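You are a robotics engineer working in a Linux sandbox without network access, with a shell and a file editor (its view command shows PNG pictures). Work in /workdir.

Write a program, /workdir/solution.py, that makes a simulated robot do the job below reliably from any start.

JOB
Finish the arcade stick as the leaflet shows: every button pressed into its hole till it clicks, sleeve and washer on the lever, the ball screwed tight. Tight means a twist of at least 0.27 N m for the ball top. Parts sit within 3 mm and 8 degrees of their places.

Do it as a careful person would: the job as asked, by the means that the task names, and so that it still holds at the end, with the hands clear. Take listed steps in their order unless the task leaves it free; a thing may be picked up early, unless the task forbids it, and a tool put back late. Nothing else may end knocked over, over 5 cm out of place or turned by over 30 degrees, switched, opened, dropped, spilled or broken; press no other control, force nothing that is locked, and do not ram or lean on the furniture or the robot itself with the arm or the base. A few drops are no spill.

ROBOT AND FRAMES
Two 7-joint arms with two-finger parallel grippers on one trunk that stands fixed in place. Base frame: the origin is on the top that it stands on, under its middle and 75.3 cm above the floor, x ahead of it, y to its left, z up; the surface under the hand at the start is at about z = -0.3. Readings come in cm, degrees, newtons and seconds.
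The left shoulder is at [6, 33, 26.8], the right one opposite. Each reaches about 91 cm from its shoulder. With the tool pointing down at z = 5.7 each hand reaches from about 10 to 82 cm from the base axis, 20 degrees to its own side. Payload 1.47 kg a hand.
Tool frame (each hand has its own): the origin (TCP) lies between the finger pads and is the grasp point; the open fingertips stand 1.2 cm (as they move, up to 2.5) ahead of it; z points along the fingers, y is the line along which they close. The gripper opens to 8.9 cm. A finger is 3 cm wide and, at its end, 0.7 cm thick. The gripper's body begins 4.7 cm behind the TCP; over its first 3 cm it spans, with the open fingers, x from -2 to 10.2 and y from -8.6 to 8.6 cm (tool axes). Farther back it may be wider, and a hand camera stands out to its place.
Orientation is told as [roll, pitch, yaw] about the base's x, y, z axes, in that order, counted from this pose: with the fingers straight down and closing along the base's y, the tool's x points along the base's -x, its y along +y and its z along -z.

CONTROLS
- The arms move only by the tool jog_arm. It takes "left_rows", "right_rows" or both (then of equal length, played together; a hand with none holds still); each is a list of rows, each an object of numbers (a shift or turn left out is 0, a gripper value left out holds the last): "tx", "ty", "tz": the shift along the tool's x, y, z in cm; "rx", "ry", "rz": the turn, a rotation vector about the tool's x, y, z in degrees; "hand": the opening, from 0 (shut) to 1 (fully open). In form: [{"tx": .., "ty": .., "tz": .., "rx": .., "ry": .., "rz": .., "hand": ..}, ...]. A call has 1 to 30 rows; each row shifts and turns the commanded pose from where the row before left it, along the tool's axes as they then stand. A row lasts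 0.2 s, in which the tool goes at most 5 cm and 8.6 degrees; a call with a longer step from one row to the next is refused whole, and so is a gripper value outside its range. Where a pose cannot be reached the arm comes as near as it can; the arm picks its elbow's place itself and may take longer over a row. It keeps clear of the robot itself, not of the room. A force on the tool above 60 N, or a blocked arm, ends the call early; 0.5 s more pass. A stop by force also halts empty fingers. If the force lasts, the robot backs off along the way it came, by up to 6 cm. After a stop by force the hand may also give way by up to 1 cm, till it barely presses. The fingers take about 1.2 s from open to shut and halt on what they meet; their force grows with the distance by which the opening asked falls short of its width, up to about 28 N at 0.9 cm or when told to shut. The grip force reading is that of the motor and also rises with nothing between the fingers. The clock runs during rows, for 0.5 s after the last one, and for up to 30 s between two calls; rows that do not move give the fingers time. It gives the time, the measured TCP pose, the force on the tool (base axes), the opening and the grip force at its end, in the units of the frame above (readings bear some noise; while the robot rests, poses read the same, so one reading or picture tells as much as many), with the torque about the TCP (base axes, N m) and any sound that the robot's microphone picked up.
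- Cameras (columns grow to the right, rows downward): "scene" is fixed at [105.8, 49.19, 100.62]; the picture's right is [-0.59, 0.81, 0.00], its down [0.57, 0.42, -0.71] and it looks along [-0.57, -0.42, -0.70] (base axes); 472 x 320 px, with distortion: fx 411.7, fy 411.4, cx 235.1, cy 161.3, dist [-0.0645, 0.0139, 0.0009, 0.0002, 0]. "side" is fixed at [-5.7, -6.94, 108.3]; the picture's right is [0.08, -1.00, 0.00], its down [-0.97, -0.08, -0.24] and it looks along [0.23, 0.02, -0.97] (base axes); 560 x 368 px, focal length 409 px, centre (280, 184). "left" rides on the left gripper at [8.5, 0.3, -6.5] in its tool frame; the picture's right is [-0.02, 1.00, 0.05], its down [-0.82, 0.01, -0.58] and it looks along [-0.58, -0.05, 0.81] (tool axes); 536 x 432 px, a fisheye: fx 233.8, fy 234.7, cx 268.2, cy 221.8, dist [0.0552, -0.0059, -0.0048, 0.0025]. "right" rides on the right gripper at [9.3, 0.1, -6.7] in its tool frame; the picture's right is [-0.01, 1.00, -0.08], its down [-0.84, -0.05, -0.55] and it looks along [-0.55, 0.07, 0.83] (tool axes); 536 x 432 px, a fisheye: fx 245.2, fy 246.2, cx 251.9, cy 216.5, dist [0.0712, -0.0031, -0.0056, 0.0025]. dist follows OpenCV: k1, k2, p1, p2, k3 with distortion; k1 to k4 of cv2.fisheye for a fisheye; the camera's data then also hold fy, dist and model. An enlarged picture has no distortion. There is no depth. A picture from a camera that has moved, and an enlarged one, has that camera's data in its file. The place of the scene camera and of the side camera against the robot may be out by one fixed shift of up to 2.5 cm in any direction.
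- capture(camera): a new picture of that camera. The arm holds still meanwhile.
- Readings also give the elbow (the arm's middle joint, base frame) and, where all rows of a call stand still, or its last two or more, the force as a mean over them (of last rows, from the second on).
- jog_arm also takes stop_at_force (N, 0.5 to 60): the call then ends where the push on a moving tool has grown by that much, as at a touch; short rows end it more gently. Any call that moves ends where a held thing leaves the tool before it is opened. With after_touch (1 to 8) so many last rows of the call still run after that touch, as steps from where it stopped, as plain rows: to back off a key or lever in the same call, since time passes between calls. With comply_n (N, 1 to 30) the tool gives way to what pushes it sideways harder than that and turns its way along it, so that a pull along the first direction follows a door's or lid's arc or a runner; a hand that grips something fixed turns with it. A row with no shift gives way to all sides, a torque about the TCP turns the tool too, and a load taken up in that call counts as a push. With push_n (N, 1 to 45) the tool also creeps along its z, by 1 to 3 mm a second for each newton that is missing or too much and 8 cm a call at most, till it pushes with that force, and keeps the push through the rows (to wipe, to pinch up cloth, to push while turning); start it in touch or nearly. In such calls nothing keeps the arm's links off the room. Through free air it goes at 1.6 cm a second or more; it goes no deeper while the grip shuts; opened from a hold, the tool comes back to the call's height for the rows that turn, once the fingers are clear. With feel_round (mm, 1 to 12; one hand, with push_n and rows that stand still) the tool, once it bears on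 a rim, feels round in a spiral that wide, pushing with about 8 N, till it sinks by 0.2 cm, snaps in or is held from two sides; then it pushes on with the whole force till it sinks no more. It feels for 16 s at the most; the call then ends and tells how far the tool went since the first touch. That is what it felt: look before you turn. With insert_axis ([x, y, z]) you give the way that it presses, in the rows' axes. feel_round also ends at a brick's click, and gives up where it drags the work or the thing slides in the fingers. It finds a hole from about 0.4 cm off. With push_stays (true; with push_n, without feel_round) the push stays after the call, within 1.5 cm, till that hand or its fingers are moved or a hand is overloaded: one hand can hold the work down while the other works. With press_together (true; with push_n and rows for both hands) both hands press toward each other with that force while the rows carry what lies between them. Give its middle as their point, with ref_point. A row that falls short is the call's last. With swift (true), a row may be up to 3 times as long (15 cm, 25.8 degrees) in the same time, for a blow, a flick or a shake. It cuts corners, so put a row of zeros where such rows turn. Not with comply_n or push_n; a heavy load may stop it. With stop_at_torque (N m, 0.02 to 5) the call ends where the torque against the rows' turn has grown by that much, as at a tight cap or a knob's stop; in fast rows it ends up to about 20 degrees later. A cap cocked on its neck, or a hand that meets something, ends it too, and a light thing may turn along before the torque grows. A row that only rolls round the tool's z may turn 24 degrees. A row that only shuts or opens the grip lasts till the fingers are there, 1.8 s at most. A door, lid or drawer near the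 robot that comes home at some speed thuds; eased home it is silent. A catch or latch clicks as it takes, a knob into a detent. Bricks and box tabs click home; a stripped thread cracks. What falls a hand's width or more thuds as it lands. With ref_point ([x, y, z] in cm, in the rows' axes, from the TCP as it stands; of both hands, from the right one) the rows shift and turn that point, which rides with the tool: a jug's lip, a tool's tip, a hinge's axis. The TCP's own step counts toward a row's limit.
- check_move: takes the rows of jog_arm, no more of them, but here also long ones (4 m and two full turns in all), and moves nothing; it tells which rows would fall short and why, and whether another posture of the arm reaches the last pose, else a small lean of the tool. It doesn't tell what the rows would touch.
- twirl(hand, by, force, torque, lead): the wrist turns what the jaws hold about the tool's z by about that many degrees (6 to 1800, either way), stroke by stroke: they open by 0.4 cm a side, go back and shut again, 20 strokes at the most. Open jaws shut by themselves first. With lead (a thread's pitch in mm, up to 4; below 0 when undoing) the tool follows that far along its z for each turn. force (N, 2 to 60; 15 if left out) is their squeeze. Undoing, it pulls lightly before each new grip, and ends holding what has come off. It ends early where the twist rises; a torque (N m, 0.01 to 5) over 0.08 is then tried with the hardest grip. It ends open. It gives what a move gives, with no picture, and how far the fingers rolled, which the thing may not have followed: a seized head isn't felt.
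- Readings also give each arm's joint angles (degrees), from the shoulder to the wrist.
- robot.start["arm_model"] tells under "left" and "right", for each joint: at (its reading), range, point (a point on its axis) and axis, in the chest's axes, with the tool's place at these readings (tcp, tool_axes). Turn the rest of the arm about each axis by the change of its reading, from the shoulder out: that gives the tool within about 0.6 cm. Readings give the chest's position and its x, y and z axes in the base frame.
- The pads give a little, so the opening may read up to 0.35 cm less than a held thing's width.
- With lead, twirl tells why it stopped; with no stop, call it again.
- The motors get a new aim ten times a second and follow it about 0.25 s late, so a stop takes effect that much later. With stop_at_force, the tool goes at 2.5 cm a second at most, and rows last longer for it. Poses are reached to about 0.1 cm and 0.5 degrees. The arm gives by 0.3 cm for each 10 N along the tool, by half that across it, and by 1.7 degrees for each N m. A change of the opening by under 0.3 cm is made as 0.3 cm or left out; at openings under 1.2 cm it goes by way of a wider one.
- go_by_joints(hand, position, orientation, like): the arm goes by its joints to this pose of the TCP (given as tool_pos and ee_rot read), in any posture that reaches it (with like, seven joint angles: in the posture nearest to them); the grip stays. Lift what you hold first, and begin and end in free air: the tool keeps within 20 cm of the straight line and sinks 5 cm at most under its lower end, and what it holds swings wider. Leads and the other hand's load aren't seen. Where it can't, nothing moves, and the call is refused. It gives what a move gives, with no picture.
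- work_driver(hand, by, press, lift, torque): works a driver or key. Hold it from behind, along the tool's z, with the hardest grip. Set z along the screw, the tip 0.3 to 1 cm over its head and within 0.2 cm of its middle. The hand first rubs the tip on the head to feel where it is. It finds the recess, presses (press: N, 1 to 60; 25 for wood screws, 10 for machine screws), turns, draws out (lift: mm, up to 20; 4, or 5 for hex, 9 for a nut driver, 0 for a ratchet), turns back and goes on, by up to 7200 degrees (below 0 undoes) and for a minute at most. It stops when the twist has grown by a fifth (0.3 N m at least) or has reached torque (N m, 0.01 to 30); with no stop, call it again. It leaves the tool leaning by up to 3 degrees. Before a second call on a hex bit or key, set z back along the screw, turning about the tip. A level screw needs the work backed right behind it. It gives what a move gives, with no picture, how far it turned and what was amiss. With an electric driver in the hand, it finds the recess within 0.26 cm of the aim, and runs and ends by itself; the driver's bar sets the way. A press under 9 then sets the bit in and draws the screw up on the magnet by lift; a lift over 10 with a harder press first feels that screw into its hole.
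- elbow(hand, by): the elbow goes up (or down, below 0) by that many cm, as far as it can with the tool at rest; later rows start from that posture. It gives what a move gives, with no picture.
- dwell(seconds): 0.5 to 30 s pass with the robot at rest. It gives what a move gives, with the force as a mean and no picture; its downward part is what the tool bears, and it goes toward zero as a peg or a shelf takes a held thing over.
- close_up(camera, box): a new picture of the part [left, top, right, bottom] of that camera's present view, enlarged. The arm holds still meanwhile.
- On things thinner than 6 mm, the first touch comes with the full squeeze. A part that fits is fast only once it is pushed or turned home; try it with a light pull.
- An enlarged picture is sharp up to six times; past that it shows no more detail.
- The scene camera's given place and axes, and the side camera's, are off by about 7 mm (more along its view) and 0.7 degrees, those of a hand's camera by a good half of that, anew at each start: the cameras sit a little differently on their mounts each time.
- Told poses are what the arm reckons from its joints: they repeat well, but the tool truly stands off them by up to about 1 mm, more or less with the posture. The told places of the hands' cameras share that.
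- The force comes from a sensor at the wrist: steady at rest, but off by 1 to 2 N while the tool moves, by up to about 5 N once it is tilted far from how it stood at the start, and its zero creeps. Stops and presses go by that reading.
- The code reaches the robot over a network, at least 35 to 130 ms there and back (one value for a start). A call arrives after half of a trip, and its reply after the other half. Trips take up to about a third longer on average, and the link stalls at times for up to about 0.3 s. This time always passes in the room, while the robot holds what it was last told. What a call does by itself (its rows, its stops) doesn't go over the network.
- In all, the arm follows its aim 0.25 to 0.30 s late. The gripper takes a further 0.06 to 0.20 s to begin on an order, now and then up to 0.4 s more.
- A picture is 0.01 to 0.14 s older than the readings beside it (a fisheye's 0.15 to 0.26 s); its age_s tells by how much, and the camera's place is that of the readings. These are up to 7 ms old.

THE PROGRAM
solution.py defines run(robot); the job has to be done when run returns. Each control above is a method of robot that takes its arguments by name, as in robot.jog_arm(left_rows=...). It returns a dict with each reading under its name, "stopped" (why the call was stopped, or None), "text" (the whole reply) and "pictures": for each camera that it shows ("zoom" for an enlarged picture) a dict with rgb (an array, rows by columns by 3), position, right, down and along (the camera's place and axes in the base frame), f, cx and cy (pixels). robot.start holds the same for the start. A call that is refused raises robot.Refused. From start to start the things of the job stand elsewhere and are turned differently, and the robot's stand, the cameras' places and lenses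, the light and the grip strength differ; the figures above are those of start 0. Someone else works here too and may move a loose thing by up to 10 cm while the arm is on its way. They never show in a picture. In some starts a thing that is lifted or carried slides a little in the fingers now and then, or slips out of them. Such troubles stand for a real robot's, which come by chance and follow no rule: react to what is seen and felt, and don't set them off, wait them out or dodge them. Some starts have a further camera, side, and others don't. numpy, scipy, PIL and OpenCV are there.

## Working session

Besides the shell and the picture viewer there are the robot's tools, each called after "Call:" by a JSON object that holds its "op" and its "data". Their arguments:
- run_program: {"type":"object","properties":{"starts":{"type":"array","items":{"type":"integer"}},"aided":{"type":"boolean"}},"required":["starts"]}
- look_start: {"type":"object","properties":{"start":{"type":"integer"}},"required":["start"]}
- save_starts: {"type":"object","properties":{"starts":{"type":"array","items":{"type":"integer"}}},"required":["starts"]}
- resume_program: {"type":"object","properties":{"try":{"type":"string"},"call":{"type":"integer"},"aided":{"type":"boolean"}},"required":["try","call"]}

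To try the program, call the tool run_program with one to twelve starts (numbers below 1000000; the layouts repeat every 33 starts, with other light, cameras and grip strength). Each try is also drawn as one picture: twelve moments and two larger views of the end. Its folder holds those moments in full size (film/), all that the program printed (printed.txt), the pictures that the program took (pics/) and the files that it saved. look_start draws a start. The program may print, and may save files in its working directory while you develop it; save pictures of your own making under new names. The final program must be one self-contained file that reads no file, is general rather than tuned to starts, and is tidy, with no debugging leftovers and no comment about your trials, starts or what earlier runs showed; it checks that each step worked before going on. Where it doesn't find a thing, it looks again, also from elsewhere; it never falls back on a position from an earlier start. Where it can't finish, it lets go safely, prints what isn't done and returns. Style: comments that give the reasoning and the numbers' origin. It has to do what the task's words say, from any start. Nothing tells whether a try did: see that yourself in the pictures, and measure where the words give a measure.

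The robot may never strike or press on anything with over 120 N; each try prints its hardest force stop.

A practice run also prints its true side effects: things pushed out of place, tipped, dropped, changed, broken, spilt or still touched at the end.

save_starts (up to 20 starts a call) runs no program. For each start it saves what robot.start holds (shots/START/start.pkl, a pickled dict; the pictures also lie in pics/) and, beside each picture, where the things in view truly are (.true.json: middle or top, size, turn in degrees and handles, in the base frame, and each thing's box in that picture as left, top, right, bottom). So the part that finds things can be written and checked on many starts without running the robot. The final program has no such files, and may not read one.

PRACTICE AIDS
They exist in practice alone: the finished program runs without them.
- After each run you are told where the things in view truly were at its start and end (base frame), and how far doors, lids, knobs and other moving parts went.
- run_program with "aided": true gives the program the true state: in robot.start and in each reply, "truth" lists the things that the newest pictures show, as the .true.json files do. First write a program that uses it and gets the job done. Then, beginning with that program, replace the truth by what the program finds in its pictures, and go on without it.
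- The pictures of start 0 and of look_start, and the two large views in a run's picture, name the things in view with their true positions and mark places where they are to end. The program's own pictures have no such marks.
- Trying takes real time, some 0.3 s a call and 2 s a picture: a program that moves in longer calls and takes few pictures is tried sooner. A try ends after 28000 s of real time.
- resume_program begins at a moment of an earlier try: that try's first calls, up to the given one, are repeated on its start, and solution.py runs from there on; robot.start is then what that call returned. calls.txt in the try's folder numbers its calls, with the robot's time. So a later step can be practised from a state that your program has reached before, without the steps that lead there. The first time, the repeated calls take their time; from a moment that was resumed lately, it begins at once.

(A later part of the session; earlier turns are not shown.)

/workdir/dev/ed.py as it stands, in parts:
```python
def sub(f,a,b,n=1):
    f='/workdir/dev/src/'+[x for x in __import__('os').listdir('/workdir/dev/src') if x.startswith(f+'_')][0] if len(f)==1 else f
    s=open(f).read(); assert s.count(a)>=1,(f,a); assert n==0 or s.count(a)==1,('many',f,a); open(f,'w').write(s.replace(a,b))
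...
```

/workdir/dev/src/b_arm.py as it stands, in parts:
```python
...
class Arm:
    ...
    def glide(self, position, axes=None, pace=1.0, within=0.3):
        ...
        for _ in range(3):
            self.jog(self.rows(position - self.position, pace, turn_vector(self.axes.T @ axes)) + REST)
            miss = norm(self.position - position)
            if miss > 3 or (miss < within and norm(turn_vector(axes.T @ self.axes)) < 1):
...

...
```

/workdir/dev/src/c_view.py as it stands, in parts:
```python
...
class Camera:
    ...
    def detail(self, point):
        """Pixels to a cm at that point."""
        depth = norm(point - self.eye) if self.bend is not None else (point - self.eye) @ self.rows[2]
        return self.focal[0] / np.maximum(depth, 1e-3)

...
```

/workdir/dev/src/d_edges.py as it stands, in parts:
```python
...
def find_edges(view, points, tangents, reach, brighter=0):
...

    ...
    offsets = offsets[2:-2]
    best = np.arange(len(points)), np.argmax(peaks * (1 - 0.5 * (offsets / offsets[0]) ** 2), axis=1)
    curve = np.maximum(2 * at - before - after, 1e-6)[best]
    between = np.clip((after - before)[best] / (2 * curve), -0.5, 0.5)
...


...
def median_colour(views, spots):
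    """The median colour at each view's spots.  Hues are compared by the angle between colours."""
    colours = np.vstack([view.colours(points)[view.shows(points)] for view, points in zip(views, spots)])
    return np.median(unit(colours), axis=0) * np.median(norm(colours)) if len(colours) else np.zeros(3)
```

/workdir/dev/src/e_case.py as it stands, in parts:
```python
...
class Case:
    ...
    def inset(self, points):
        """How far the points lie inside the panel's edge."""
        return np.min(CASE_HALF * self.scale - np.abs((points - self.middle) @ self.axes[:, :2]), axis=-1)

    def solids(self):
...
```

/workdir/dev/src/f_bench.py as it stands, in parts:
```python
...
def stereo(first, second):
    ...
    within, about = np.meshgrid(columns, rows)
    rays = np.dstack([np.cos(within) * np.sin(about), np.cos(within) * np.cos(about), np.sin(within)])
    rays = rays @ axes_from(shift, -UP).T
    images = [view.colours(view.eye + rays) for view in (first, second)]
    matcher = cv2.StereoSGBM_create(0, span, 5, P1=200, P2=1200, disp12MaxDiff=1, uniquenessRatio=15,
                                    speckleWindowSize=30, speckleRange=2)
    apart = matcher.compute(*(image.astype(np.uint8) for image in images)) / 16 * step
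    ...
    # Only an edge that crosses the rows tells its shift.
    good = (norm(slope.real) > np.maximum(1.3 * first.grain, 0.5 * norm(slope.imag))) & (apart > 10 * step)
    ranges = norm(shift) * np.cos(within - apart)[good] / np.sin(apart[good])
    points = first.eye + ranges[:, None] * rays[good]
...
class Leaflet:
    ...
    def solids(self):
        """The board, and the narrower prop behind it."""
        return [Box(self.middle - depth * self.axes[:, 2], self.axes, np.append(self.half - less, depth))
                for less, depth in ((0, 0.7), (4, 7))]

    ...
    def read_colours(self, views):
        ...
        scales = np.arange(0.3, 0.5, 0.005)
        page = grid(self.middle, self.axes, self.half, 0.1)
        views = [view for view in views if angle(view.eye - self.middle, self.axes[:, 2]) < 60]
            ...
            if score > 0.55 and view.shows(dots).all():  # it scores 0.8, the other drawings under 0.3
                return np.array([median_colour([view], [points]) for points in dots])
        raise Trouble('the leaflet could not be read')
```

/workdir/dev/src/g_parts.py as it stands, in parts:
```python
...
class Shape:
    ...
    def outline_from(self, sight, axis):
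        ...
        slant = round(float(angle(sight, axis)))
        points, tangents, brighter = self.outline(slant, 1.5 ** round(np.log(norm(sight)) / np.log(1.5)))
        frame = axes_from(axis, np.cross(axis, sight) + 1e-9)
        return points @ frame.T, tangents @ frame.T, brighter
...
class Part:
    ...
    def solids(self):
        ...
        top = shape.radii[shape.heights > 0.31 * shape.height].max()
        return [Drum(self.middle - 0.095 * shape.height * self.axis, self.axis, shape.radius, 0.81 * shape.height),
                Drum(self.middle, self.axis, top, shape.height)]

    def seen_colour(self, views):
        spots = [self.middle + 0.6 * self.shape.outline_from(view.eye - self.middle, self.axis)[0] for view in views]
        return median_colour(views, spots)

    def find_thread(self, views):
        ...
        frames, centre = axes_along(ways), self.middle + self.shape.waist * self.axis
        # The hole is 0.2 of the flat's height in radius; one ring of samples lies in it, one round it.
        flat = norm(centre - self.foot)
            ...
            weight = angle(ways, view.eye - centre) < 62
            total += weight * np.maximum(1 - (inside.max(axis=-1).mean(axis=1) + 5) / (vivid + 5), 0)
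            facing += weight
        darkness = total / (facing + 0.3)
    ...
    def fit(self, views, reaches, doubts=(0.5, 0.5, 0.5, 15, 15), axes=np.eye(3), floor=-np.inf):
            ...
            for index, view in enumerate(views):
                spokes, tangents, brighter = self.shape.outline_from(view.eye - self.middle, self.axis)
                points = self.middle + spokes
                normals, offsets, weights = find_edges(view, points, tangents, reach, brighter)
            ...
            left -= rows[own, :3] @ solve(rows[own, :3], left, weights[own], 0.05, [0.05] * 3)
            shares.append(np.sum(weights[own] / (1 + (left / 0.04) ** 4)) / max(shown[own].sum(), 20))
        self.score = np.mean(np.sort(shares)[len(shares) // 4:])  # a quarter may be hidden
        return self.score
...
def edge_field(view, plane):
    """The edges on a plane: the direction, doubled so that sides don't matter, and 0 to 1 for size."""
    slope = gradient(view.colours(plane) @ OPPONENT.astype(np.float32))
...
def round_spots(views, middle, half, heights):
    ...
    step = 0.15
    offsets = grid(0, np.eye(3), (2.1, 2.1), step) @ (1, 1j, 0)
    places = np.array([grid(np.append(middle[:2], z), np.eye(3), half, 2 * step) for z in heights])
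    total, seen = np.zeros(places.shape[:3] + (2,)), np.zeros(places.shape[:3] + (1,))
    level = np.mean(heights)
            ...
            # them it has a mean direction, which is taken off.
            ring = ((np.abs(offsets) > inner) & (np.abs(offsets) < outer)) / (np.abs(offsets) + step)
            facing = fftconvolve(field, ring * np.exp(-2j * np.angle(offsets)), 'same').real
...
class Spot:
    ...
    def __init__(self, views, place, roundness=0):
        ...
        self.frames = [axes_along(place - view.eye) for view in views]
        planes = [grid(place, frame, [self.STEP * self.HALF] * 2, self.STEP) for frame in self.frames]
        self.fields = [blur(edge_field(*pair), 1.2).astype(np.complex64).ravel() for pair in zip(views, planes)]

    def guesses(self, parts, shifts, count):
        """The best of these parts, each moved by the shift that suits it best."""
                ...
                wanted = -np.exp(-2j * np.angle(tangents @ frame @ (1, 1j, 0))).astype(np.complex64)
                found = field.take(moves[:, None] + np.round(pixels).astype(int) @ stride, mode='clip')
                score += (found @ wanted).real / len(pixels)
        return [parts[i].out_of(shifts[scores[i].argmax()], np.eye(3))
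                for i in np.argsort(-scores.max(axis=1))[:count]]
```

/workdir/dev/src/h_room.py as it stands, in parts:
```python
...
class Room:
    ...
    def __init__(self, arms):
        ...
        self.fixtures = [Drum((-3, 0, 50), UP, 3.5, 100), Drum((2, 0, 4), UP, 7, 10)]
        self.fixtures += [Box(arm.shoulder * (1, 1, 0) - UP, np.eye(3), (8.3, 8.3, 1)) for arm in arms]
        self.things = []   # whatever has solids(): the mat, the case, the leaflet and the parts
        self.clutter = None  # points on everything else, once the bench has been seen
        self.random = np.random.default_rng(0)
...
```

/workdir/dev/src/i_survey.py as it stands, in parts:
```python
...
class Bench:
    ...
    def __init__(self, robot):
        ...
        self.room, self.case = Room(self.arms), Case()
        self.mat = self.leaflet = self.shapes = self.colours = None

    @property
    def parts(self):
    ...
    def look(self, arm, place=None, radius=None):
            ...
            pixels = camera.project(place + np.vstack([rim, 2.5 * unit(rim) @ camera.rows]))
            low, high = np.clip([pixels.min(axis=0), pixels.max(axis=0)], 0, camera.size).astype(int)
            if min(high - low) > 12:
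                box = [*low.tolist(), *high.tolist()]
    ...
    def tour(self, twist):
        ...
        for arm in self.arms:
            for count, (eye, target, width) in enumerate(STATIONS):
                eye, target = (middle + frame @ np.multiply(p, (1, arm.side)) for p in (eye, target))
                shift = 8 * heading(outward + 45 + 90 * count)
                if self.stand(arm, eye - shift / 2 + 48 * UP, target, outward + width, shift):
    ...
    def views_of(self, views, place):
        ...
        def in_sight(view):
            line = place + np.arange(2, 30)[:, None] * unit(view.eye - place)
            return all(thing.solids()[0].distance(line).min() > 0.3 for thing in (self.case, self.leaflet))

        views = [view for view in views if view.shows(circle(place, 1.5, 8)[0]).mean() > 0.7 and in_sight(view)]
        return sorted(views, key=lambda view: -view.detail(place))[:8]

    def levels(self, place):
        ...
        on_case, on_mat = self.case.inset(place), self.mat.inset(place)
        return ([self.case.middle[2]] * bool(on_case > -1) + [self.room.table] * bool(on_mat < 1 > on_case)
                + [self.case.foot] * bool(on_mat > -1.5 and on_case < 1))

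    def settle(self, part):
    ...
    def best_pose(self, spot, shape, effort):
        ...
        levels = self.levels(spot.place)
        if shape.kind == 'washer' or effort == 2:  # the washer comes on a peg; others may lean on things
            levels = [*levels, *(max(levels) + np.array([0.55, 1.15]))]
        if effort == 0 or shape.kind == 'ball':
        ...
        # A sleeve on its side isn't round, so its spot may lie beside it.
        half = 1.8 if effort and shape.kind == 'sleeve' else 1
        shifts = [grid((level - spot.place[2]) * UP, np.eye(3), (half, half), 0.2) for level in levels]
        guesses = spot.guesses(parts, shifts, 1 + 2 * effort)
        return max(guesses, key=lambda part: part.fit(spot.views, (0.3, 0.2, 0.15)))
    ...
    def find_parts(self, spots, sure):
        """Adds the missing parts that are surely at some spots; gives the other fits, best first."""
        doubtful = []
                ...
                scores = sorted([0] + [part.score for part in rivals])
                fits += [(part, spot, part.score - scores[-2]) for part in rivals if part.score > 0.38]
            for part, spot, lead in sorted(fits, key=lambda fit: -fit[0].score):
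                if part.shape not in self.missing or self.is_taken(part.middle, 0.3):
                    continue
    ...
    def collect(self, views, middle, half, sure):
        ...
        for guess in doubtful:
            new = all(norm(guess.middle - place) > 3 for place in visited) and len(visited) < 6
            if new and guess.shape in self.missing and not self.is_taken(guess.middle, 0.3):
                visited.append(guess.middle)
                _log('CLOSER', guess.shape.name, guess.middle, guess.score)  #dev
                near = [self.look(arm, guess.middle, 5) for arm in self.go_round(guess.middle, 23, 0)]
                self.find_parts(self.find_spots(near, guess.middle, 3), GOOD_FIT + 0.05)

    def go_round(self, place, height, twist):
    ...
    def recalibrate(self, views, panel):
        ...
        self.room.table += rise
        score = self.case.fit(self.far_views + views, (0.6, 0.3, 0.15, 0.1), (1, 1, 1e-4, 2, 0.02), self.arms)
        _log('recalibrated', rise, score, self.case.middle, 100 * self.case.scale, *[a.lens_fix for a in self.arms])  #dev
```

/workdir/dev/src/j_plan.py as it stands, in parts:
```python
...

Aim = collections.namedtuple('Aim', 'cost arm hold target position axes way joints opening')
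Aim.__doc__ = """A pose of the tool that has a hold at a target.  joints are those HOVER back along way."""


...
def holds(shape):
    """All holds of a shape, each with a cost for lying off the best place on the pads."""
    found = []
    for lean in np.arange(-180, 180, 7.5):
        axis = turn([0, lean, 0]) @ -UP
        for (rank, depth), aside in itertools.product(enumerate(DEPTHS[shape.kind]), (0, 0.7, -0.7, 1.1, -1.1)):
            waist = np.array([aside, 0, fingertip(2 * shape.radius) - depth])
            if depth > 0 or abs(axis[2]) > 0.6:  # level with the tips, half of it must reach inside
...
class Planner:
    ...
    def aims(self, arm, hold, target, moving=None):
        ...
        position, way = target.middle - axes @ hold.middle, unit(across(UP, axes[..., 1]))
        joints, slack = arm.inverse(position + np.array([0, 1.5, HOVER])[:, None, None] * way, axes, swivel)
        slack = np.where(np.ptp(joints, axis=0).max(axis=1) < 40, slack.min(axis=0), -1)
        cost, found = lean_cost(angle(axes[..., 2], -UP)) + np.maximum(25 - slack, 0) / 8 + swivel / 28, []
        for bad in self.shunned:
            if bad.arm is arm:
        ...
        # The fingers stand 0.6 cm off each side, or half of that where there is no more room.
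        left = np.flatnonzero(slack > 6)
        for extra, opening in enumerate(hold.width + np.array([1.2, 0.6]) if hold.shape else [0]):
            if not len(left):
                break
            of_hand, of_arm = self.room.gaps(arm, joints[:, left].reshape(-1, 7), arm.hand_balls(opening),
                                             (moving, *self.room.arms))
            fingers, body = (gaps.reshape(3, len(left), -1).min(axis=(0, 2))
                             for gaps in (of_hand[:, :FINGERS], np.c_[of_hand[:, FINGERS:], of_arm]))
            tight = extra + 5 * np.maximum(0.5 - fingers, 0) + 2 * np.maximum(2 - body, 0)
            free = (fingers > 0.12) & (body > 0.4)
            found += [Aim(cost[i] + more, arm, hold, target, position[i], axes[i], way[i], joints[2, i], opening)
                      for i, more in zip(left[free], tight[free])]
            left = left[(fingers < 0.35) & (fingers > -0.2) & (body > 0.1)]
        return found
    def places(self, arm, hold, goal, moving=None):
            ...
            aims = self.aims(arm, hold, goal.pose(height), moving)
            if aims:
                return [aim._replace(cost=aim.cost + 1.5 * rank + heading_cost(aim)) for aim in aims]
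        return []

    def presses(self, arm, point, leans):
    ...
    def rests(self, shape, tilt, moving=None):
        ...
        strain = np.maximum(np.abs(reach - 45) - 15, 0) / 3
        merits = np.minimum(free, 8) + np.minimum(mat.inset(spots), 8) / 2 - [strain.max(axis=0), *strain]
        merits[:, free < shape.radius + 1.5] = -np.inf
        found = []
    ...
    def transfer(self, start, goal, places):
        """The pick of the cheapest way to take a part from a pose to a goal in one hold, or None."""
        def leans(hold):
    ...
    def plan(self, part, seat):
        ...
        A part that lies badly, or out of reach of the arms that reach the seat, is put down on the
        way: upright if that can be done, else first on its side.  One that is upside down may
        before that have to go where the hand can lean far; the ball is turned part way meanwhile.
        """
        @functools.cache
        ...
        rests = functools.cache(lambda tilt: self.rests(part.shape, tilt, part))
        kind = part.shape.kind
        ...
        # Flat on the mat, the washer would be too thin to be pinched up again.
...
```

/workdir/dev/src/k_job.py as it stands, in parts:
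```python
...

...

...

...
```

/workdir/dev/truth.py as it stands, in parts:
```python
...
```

```bash
cd /workdir/dev; rm -rf /workdir/dev/src_026b; cp -r src src_026b; cat > /tmp/e.py <<'EOF'
import sys; sys.path.insert(0,'/workdir/dev')
from ed import *
sub('b',"""            self.jog(self.rows(position - self.position, pace, turn_vector(self.axes.T @ axes)) + REST)
""","""            twist = turn_vector(self.axes.T @ axes)
            self.jog(self.rows(position - self.position, pace, twist) + REST)
""")
sub('c',"""        depth = norm(point - self.eye) if self.bend is not None else (point - self.eye) @ self.rows[2]
""","""        sight = point - self.eye
        depth = sight @ self.rows[2] if self.bend is None else norm(sight)
""")
sub('d',"""    best = np.arange(len(points)), np.argmax(peaks * (1 - 0.5 * (offsets / offsets[0]) ** 2), axis=1)
""","""    nearness = 1 - 0.5 * (offsets / offsets[0]) ** 2
    best = np.arange(len(points)), np.argmax(peaks * nearness, axis=1)
""")
cut('d',"    colours = np.vstack([view.colours(points)[view",None,"""    seen = np.vstack([view.colours(at)[view.shows(at)] for view, at in zip(views, spots)])
    return np.median(unit(seen), axis=0) * np.median(norm(seen)) if len(seen) else np.zeros(3)
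""")
sub('e',"""        return np.min(CASE_HALF * self.scale - np.abs((points - self.middle) @ self.axes[:, :2]), axis=-1)
""","""        out = np.abs((points - self.middle) @ self.axes[:, :2])
        return np.min(CASE_HALF * self.scale - out, axis=-1)
""")
sub('f',"""    rays = np.dstack([np.cos(within) * np.sin(about), np.cos(within) * np.cos(about), np.sin(within)])
    rays = rays @ axes_from(shift, -UP).T
""","""    rays = np.dstack([np.cos(within) * np.sin(about), np.cos(within) * np.cos(about),
                      np.sin(within)]) @ axes_from(shift, -UP).T
""")
sub('f',"""disp12MaxDiff=1, uniquenessRatio=15,
                                    speckleWindowSize""","""disp12MaxDiff=1,
                                    uniquenessRatio=15, speckleWindowSize""")
sub('f',"""    good = (norm(slope.real) > np.maximum(1.3 * first.grain, 0.5 * norm(slope.imag))) & (apart > 10 * step)
""","""    crossing = norm(slope.real) > np.maximum(1.3 * first.grain, 0.5 * norm(slope.imag))
    good = crossing & (apart > 10 * step)
""")
sub('f',"""        return [Box(self.middle - depth * self.axes[:, 2], self.axes, np.append(self.half - less, depth))
""","""        back = -self.axes[:, 2]
        return [Box(self.middle + depth * back, self.axes, np.append(self.half - less, depth))
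""")
cut('f',"        page = grid(self.middle, self.axes, self.half, 0.1)","                return np.array([median_colour","""        outlines = [(scale * points, tangents, brighter) for scale in scales]
        middles = np.array([circle(hole, 0.45, 8)[0] for hole in HOLES])
        page = grid(self.middle, self.axes, self.half, 0.1)
        views = [view for view in views if angle(view.eye - self.middle, self.axes[:, 2]) < 60]
        for view in sorted(views, key=lambda view: -view.shows(page[:100:8, ::8]).sum())[:12]:
            score, best, middle = match([view], page, outlines)
            _log('plan', score, scales[best], (middle - self.middle) @ self.axes)  #dev
            dots = middle + scales[best] * middles @ self.axes.T
            if score > 0.55 and view.shows(dots).all():  # it scores 0.8, other drawings under 0.3
""")
sub('g',"""        points, tangents, brighter = self.outline(slant, 1.5 ** round(np.log(norm(sight)) / np.log(1.5)))
""","""        distance = 1.5 ** round(np.log(norm(sight)) / np.log(1.5))  # in steps, for the cache
        points, tangents, brighter = self.outline(slant, distance)
""")
sub('g',"""        return [Drum(self.middle - 0.095 * shape.height * self.axis, self.axis, shape.radius, 0.81 * shape.height),
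""","""        lower = self.middle - 0.095 * shape.height * self.axis
        return [Drum(lower, self.axis, shape.radius, 0.81 * shape.height),
""")
sub('g',"""        spots = [self.middle + 0.6 * self.shape.outline_from(view.eye - self.middle, self.axis)[0] for view in views]
        return median_colour(views, spots)
""","""        rims = [self.shape.outline_from(view.eye - self.middle, self.axis)[0] for view in views]
        return median_colour(views, [self.middle + 0.6 * rim for rim in rims])
""")
sub('g',"# The hole is 0.2 of the flat's height in radius; one ring of samples lies in it, one round it.","# The hole's radius is 0.2 of the flat's depth; one ring of samples is in it, one round it.")
sub('g',"""            total += weight * np.maximum(1 - (inside.max(axis=-1).mean(axis=1) + 5) / (vivid + 5), 0)
""","""            light = inside.max(axis=-1).mean(axis=1)
            total += weight * np.maximum(1 - (light + 5) / (vivid + 5), 0)
""")
sub('g',"""                spokes, tangents, brighter = self.shape.outline_from(view.eye - self.middle, self.axis)
""","""                sight = view.eye - self.middle
                spokes, tangents, brighter = self.shape.outline_from(sight, self.axis)
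""")
sub('g',"""            shares.append(np.sum(weights[own] / (1 + (left / 0.04) ** 4)) / max(shown[own].sum(), 20))
""","""            on_edges = np.sum(weights[own] / (1 + (left / 0.04) ** 4))
            shares.append(on_edges / max(shown[own].sum(), 20))
""")
sub('g',"The edges on a plane: the direction, doubled so that sides don't matter, and 0 to 1 for size.","A plane's edges: the direction, doubled so that sides don't matter, and a size of 0 to 1.")
sub('g',"""    offsets = grid(0, np.eye(3), (2.1, 2.1), step) @ (1, 1j, 0)
""","""    offsets = grid(0, np.eye(3), (2.1, 2.1), step) @ (1, 1j, 0)
    radii = np.abs(offsets)
""")
sub('g',"ring = ((np.abs(offsets) > inner) & (np.abs(offsets) < outer)) / (np.abs(offsets) + step)","ring = ((radii > inner) & (radii < outer)) / (radii + step)")
cut('g',"        planes = [grid(place, frame,","    def guesses","""        half = [self.STEP * self.HALF] * 2
        fields = [edge_field(view, grid(place, frame, half, self.STEP))
                  for view, frame in zip(views, self.frames)]
        self.fields = [blur(field, 1.2).astype(np.complex64).ravel() for field in fields]

""")
sub('g',"""                found = field.take(moves[:, None] + np.round(pixels).astype(int) @ stride, mode='clip')
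                score += (found @ wanted).real / len(pixels)
""","""                places = moves[:, None] + np.round(pixels).astype(int) @ stride
                score += (field.take(places, mode='clip') @ wanted).real / len(pixels)
""")
sub('h',"""        self.fixtures += [Box(arm.shoulder * (1, 1, 0) - UP, np.eye(3), (8.3, 8.3, 1)) for arm in arms]
""","""        self.fixtures += [Box(arm.shoulder * (1, 1, 0) - UP, np.eye(3), (8.3, 8.3, 1))
                          for arm in arms]
""")
sub('i',"""            low, high = np.clip([pixels.min(axis=0), pixels.max(axis=0)], 0, camera.size).astype(int)
""","""            pixels = np.clip(pixels, 0, camera.size).astype(int)
            low, high = pixels.min(axis=0), pixels.max(axis=0)
""")
sub('i',"""            for count, (eye, target, width) in enumerate(STATIONS):
                eye, target = (middle + frame @ np.multiply(p, (1, arm.side)) for p in (eye, target))
""","""            for count, (*places, width) in enumerate(STATIONS):
                eye, target = middle + np.multiply(places, (1, arm.side)) @ frame.T
""")
cut('i',"            return all(thing.solids()[0].distance(line)","        return sorted(views, key=lambda view: -view.detail","""            return all(screen.distance(line).min() > 0.3 for screen in screens)

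        screens, rim = (self.case.solids()[0], self.leaflet.solids()[0]), circle(place, 1.5, 8)[0]
        views = [view for view in views if view.shows(rim).mean() > 0.7 and in_sight(view)]
""")
sub('i',"""        return ([self.case.middle[2]] * bool(on_case > -1) + [self.room.table] * bool(on_mat < 1 > on_case)
                + [self.case.foot] * bool(on_mat > -1.5 and on_case < 1))
""","""        choices = ((self.case.middle[2], on_case > -1),
                   (self.room.table, on_case < 1 and on_mat < 1),
                   (self.case.foot, on_case < 1 and on_mat > -1.5))
        return [level for level, possible in choices if possible]
""")
sub('i',"""        if shape.kind == 'washer' or effort == 2:  # the washer comes on a peg; others may lean on things
""","""        if shape.kind == 'washer' or effort == 2:  # it comes on a peg; others may lean on things
""")
sub('i',"""        half = 1.8 if effort and shape.kind == 'sleeve' else 1
        shifts = [grid((level - spot.place[2]) * UP, np.eye(3), (half, half), 0.2) for level in levels]
""","""        half = (1.8, 1.8) if effort and shape.kind == 'sleeve' else (1, 1)
        shifts = [grid((level - spot.place[2]) * UP, np.eye(3), half, 0.2) for level in levels]
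""")
sub('i',"Adds the missing parts that are surely at some spots; gives the other fits, best first.","Adds the missing parts that are surely at the spots; gives the other fits, best first.")
sub('i',"""                fits += [(part, spot, part.score - scores[-2]) for part in rivals if part.score > 0.38]
""","""                fits += [(part, spot, part.score - scores[-2])
                         for part in rivals if part.score > 0.38]
""")
sub('i',"""            new = all(norm(guess.middle - place) > 3 for place in visited) and len(visited) < 6
            if new and guess.shape in self.missing and not self.is_taken(guess.middle, 0.3):
                visited.append(guess.middle)
                _log('CLOSER', guess.shape.name, guess.middle, guess.score)  #dev
                near = [self.look(arm, guess.middle, 5) for arm in self.go_round(guess.middle, 23, 0)]
                self.find_parts(self.find_spots(near, guess.middle, 3), GOOD_FIT + 0.05)
""","""            place = guess.middle
            new = all(norm(place - other) > 3 for other in visited) and len(visited) < 6
            if new and guess.shape in self.missing and not self.is_taken(place, 0.3):
                visited.append(place)
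                _log('CLOSER', guess.shape.name, guess.middle, guess.score)  #dev
                near = [self.look(arm, place, 5) for arm in self.go_round(place, 23, 0)]
                self.find_parts(self.find_spots(near, place, 3), GOOD_FIT + 0.05)
""")
sub('i',"""        score = self.case.fit(self.far_views + views, (0.6, 0.3, 0.15, 0.1), (1, 1, 1e-4, 2, 0.02), self.arms)
        _log('recalibrated', rise, score, self""","""        doubts = 1, 1, 1e-4, 2, 0.02
        self.case.fit(self.far_views + views, (0.6, 0.3, 0.15, 0.1), doubts, self.arms)
        _log('recalibrated', rise, self""")
sub('i',"""        self.mat = self.leaflet = self.shapes = self.colours = None
""","""        self.mat = self.leaflet = self.shapes = self.colours = None
        self.far_views = []  # those of the case that the cameras were calibrated on
""")
sub('j','''Aim = collections.namedtuple('Aim', 'cost arm hold target position axes way joints opening')
Aim.__doc__ = """A pose of the tool that has a hold at a target.  joints are those HOVER back along way."""
''','''# An aim is a pose of the tool that has a hold at a target.  joints are those HOVER back along way.
Aim = collections.namedtuple('Aim', 'cost arm hold target position axes way joints opening')
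''')
sub('j',"""    found = []
    for lean in np.arange(-180, 180, 7.5):
        axis = turn([0, lean, 0]) @ -UP
        for (rank, depth), aside in itertools.product(enumerate(DEPTHS[shape.kind]), (0, 0.7, -0.7, 1.1, -1.1)):
""","""    found, asides = [], (0, 0.7, -0.7, 1.1, -1.1)  # a pad reaches 1.5 cm to either side
    for lean in np.arange(-180, 180, 7.5):
        axis = turn([0, lean, 0]) @ -UP
        for (rank, depth), aside in itertools.product(enumerate(DEPTHS[shape.kind]), asides):
""")
cut('j',"        joints, slack = arm.inverse(position + np.array([0, 1.5","        for bad in self.shunned","""        stages = position + np.array([0, 1.5, HOVER])[:, None, None] * way
        joints, slack = arm.inverse(stages, axes, swivel)
        slack = np.where(np.ptp(joints, axis=0).max(axis=1) < 40, slack.min(axis=0), -1)
        cost = lean_cost(angle(axes[..., 2], -UP)) + np.maximum(25 - slack, 0) / 8 + swivel / 28
""")
sub('j',"        left = np.flatnonzero(slack > 6)\n","        left, found = np.flatnonzero(slack > 6), []\n")
cut('j',"            of_hand, of_arm = self.room.gaps(","            tight = extra","""            of_hand, of_arm = self.room.gaps(arm, joints[:, left].reshape(-1, 7),
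                                             arm.hand_balls(opening), (moving, *self.room.arms))
            gaps = np.c_[of_hand, of_arm].reshape(len(stages), len(left), -1).min(axis=0)
            fingers, body = gaps[:, :FINGERS].min(axis=1), gaps[:, FINGERS:].min(axis=1)
""")
sub('j',"""            found += [Aim(cost[i] + more, arm, hold, target, position[i], axes[i], way[i], joints[2, i], opening)
                      for i, more in zip(left[free], tight[free])]
""","""            found += [Aim(cost[i] + more, arm, hold, target, position[i], axes[i], way[i],
                          joints[-1, i], opening) for i, more in zip(left[free], tight[free])]
""")
sub('j',"""            if aims:
                return [aim._replace(cost=aim.cost + 1.5 * rank + heading_cost(aim)) for aim in aims]
""","""            if aims:
                return [aim._replace(cost=aim.cost + 1.5 * rank + heading_cost(aim))
                        for aim in aims]
""")
sub('j',"""        merits = np.minimum(free, 8) + np.minimum(mat.inset(spots), 8) / 2 - [strain.max(axis=0), *strain]
""","""        room = np.minimum(free, 8) + np.minimum(mat.inset(spots), 8) / 2
        merits = room - [strain.max(axis=0), *strain]
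""")
sub('j',"The pick of the cheapest way to take a part from a pose to a goal in one hold, or None.","The pick of the cheapest way from a part's pose to a goal in one hold, or None.")
sub('j',"""        way: upright if that can be done, else first on its side.  One that is upside down may
        before that have to go where the hand can lean far; the ball is turned part way meanwhile.
""","""        way: upright if that can be done, else first on its side.  One that is upside down is before
        that turned part way, and may first have to go where the hand can lean that far.
""")
sub('j',"""        kind = part.shape.kind
        tilts = [0, LYING[kind]] + [105 if kind == 'ball' else 180] * bool(part.tilt > 100)
        # Flat on the mat, the washer would be too thin to be pinched up again.
        return first_move(part, 0 if kind == 'washer' else len(tilts))
""","""        tilts = (0, LYING[part.shape.kind])
        if part.tilt > 100:
            tilts += PART_WAY.get(part.shape.name, ())
        # Flat on the mat, the washer would be too thin to be pinched up again.
        return first_move(part, 0 if part.shape.kind == 'washer' else len(tilts))
""")
sub('j',"""
# An aim is""","""# Tilts to put a part down at while it is being turned over.  A small button stays on the edges of
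# its cap and flange; a large one has to be so far round that it falls on its side.
PART_WAY = {'small button': (137, 180), 'large button': (100, 180), 'ball': (105,)}

# An aim is""")
sub('k',"""            self.steps.append([Seat(f'{row} button {i % 4 + 1}', self.case, shape, HOLES[i], colours[i])
                               for i in range(4 * n, 4 * n + 4)])
        for name in ('sleeve', 'washer', 'ball'):
            self.steps.append([Seat(name, self.case, shapes[name], LEVER)])
""","""            self.seats += [Seat(f'{row} button {i % 4 + 1}', self.case, shape, HOLES[i], colours[i])
                           for i in range(4 * n, 4 * n + 4)]
        for name in ('sleeve', 'washer', 'ball'):
            self.seats.append(Seat(name, self.case, shapes[name], LEVER))
""")
sub('k',"self.steps = []   # the leaflet's steps, each a list of seats","self.seats = []   # in the order of the leaflet's steps")
sub('k',"for seat in itertools.chain(*self.steps):","for seat in self.seats:")
sub('k',"left = [seat.name for step in self.steps for seat in step if seat not in self.done]","left = [seat.name for seat in self.seats if seat not in self.done]")
sub('k',"""            colours = np.array([other.colour for step in self.steps for other in step if other.shape is seat.shape])
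""","""            colours = np.array([other.colour for other in self.seats if other.shape is seat.shape])
""")
sub('k',"Each hand views the panel from close by and touches it: pictures leave heights in doubt.","Each hand views the panel from close by, and touches it to be sure of its height.")
sub('k',"""            second = max(aims, key=lambda aim: angle(aim.axes[:, 0], first.axes[:, 0]) - 30 * aim.cost)
""","""            side = first.axes[:, 0]
            second = max(aims, key=lambda aim: angle(aim.axes[:, 0], side) - 30 * aim.cost)
""")
sub('k',"""            guesses = Spot([view], part.middle).guesses(poses, grid(0, np.eye(3), (1.4, 1.4), 0.2), 3)
            guess = max(guesses, key=fit)
""","""            shifts = grid(0, np.eye(3), (1.4, 1.4), 0.2)
            guess = max(Spot([view], part.middle).guesses(poses, shifts, 3), key=fit)
""")
sub('k',"Measures how the part lies in the fingers: as it was taken, unless it has clearly slid.","Measures how the part lies in the fingers: as it was taken, unless it clearly slid.")
sub('k',"""        poses = [taken.turned_to(axis) for axis in turn(np.outer(leans, arm.axes[:, 1])) @ taken.axis]
        for guess in Spot([view], taken.middle).guesses(poses, grid(0, arm.axes[:, ::2], (reach, reach), 0.15), 3):
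""","""        poses = list(map(taken.turned_to, turn(np.outer(leans, arm.axes[:, 1])) @ taken.axis))
        shifts = grid(0, arm.axes[:, ::2], (reach, reach), 0.15)
        for guess in Spot([view], taken.middle).guesses(poses, shifts, 3):
""")
sub('k',"""        if not (self.bench.stand(arm, eye, eye + (0, 30 * other.side, -10)) and self.bench.point_camera(
                other, arm.position + 24 * arm.axes[:, 2] + 11 * UP, arm.load.middle)):
            return
""","""        if not self.bench.stand(arm, eye, eye + (0, 30 * other.side, -10)):
            return
        facing = arm.position + 24 * arm.axes[:, 2] + 11 * UP
        if not self.bench.point_camera(other, facing, arm.load.middle):
            return
""")
sub('k',"""        raise Trouble('no hand can take it' if any(map(suits, self.bench.parts)) else 'it is not in sight')
""","""        in_sight = any(map(suits, self.bench.parts))
        raise Trouble('no hand can take it' if in_sight else 'it is not in sight')
""")
sub('k',"""        points = [near + leaflet.axes[:, 1] * (self.room.table + height - near[2]) / leaflet.axes[2, 1]
                  for height in (3, 6.5)]
""","""        slope = leaflet.axes[:, 1] / leaflet.axes[2, 1]
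        points = [near + slope * (self.room.table + height - near[2]) for height in (3, 6.5)]
""")
sub('k',"""        rests = sorted(rests + self.planner.rests(shape, LYING[shape.kind]), key=lambda rest: rest.tilt > 0)
""","""        rests += self.planner.rests(shape, LYING[shape.kind])
        rests.sort(key=lambda rest: rest.tilt > 0)
""")
sub('k',"""        if arm.position[2] - aim.position[2] <= enough and norm((arm.position - aim.position)[:2]) < 0.7:
""","""        off = arm.position - aim.position
        if off[2] <= enough and norm(off[:2]) < 0.7:
""")
sub('k',"""        aim = nearest([aim for arm in self.arms for aim in self.planner.presses(arm, top, (0, 10, -10, 20, -20))])
""","""        leans = 0, 10, -10, 20, -20
        aim = nearest([aim for arm in self.arms for aim in self.planner.presses(arm, top, leans)])
""")
sub('k',"""                aim = nearest([aim for arm in self.arms for aim in self.planner.places(arm, hold, seat)])
""","""                aim = nearest([aim for arm in self.arms
                               for aim in self.planner.places(arm, hold, seat)])
""")
sub('k',"After trouble: looks whether the seat has its part after all, else where that has got to.","After trouble: looks whether the seat has its part after all, else where that is.")
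EOF
python3 /tmp/e.py; grep -n '' src/*.py | grep -v '#dev$' | awk -F: '{l=$0; sub(/^[^:]*:[^:]*:/,"",l); if (length(l)>100) print $1":"$2":"l}'; grep -n "steps" src/*.py *.py | head -20; python3 build.py; cat restore.py
```

```text
src/a_core.py:6:the leaflet's steps.
src/b_arm.py:216:        steps = [np.append(shift @ self.axes @ turn(twist * row / count), twist) / count
src/b_arm.py:218:        return [dict(zip(('tx', 'ty', 'tz', 'rx', 'ry', 'rz'), step.tolist())) for step in steps]
src/c_view.py:73:        # Sixteen steps to a grey level keep what the smoothing gains in dark parts.
src/c_view.py:76:        steps = np.diff(self.image[::4, ::2].astype(np.float32), axis=1) / 16
src/c_view.py:79:        self.grain = max(np.median(norm(steps)[shown]), 0.5) if shown.any() else 1.0
src/e_case.py:8:# The holes in the order of the leaflet's steps: small ones, upper row, lower row.
src/g_parts.py:65:        distance = 1.5 ** round(np.log(norm(sight)) / np.log(1.5))  # in steps, for the cache
src/k_job.py:10:    """The steps of the work.  Each checks its outcome and raises Trouble if that is wrong."""
src/k_job.py:16:        self.seats = []   # in the order of the leaflet's steps
src/k_job.py:501:        """Takes the steps in their order.  A seat that gives trouble is tried up to six times."""
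p1.py:65:                steps = np.linspace(start, posture, int(50 * rows.max()) + 2)[1:]
p1.py:66:                poses += zip(*arm.forward(steps))
restore.py:11:        job.steps.append([Seat(f'{row} button {i % 4 + 1}', b.case, shape, HOLES[i], b.colours[i]) for i in range(4 * n, 4 * n + 4)])
restore.py:12:    for name in ('sleeve', 'washer', 'ball'): job.steps.append([Seat(name, b.case, b.shapes[name], LEVER)])
restore.py:13:    job.seats = {s.name: s for st in job.steps for s in st}
x1.py:11:        job.steps.append([Seat(f'{row} button {i % 4 + 1}', b.case, shape, HOLES[i], b.colours[i]) for i in range(4 * n, 4 * n + 4)])
x1.py:12:    for name in ('sleeve', 'washer', 'ball'): job.steps.append([Seat(name, b.case, b.shapes[name], LEVER)])
x1.py:13:    job.seats = {s.name: s for st in job.steps for s in st}
x1.py:18:    job.steps = job.steps[3:]
2424 lines
def _restore(robot, path):
    import pickle
    d = pickle.load(open(path, 'rb')); job = Job(robot); b = job.bench
    b.case.middle, b.case.axes, b.case.scale = d['case']; b.mat = Mat.__new__(Mat); b.mat.__dict__ = d['mat']; b.leaflet = Leaflet.__new__(Leaflet); b.leaflet.__dict__ = d['leaf']
    b.colours = d['col']; b.room.table = d['table']; b.room.clutter = cKDTree(d['cl']); b.shapes = kit_shapes(b.case.scale); b.room.things = [b.mat, b.case, b.leaflet]
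    b.room.things += [Part(b.shapes[nm], mi, ax, c) for nm, mi, ax, c in d['parts']]
    for a, s, f in zip(b.arms, d['sweep'], d['fix']): a.sweep, a.lens_fix = s, f
    b.room.free_shoulders(b.leaflet, 0)
    for n, row in enumerate(('small', 'upper', 'lower')):
        shape = b.shapes['large button' if n else 'small button']
        job.steps.append([Seat(f'{row} button {i % 4 + 1}', b.case, shape, HOLES[i], b.colours[i]) for i in range(4 * n, 4 * n + 4)])
    for name in ('sleeve', 'washer', 'ball'): job.steps.append([Seat(name, b.case, b.shapes[name], LEVER)])
    job.seats = {s.name: s for st in job.steps for s in st}
    b.case.filled = [job.seats[n] for n in d['filled']]; job.done = list(b.case.filled)
    return job
```

```bash
cd /workdir/dev; export OMP_NUM_THREADS=1; python3 - <<'EOF'
s=open('restore.py').read()
s=s.replace("job.steps.append([Seat(f'{row}","job.seats.extend([Seat(f'{row}").replace("job.steps.append([Seat(name","job.seats.extend([Seat(name").replace("job.seats = {s.name: s for st in job.steps for s in st}","job.named = {s.name: s for s in job.seats}").replace("job.seats[n]","job.named[n]")
open('restore.py','w').write(s)
EOF
cat > /tmp/t.py <<'EOF'
import sys; sys.path.insert(0,'/workdir/dev')
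from lib import *
for n in sys.argv[1:]:
    job,V=restored(n,0); b=job.bench
    for name,seatn in (('small button','small button 2'),('large button','upper button 2')):
        ps=[p for p in b.parts if p.shape.name==name][:2]
        for p in ps:
            old=p.middle.copy(),p.axis.copy()
            p.axis=-UP; p.middle=np.append(p.middle[:2],max(b.levels(p.middle))+p.shape.height/2)
            out=[]
            for k in range(6):
                t=time.time(); r=job.planner.plan(p,job.named[seatn])
                if not r: out.append('NONE %.0fs'%(time.time()-t)); break
                a,g=r
                if not isinstance(g,Part): out.append('seat'); break
                out.append('%s %d (%.0fs)'%(a.arm.name,round(g.tilt),time.time()-t))
                p.middle,p.axis=g.middle,g.axis
                if abs(g.tilt-100)<1:
                    p.axis=unit(across(g.axis,UP))*np.sin(np.radians(84))+UP*np.cos(np.radians(84)); p.middle=np.append(g.middle[:2],b.case.foot+p.shape.depth(p.axis))
            print(n,name,old[0].round(),out,flush=True)
            p.middle,p.axis=old
EOF
(timeout 550 python3 /tmp/t.py 69 42 > /tmp/o1 2>&1 &) ; timeout 550 python3 /tmp/t.py 56 64; cat /tmp/o1
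```

```text
56 small button [48. 30.  2.] ['left 137 (50s)', 'left 84 (18s)', 'right 0 (8s)', 'seat']
56 small button [66. 11.  2.] ['left 137 (41s)', 'left 84 (17s)', 'right 0 (8s)', 'seat']
56 large button [56. 46.  1.] ['left 100 (32s)', 'right 0 (8s)', 'seat']
56 large button [72. -3.  2.] ['right 100 (69s)', 'right 0 (14s)', 'seat']
64 small button [61. 47.  1.] ['left 137 (37s)', 'right 84 (19s)', 'right 0 (6s)', 'seat']
64 small button [39. 42.  2.] ['left 137 (44s)', 'right 84 (17s)', 'right 0 (7s)', 'seat']
64 large button [61. 36.  2.] ['left 180 (65s)', 'right 84 (25s)', 'right 0 (6s)', 'seat']
64 large button [53. 44.  2.] ['left 100 (40s)', 'right 0 (6s)', 'seat']
69 small button [50. 25.  1.] ['left 137 (56s)', 'right 84 (21s)', 'right 0 (8s)', 'seat']
69 small button [ 47. -13.   1.] ['left 137 (60s)', 'right 84 (21s)', 'right 0 (8s)', 'seat']
69 large button [ 70. -16.   1.] ['left 100 (33s)', 'right 0 (8s)', 'seat']
69 large button [70.  3.  1.] ['left 100 (43s)', 'right 0 (8s)', 'seat']
42 small button [62. 21.  1.] ['left 137 (58s)', 'left 84 (28s)', 'right 0 (14s)', 'seat']
42 small button [ 50. -20.   1.] ['left 137 (72s)', 'left 84 (28s)', 'right 0 (15s)', 'seat']
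```

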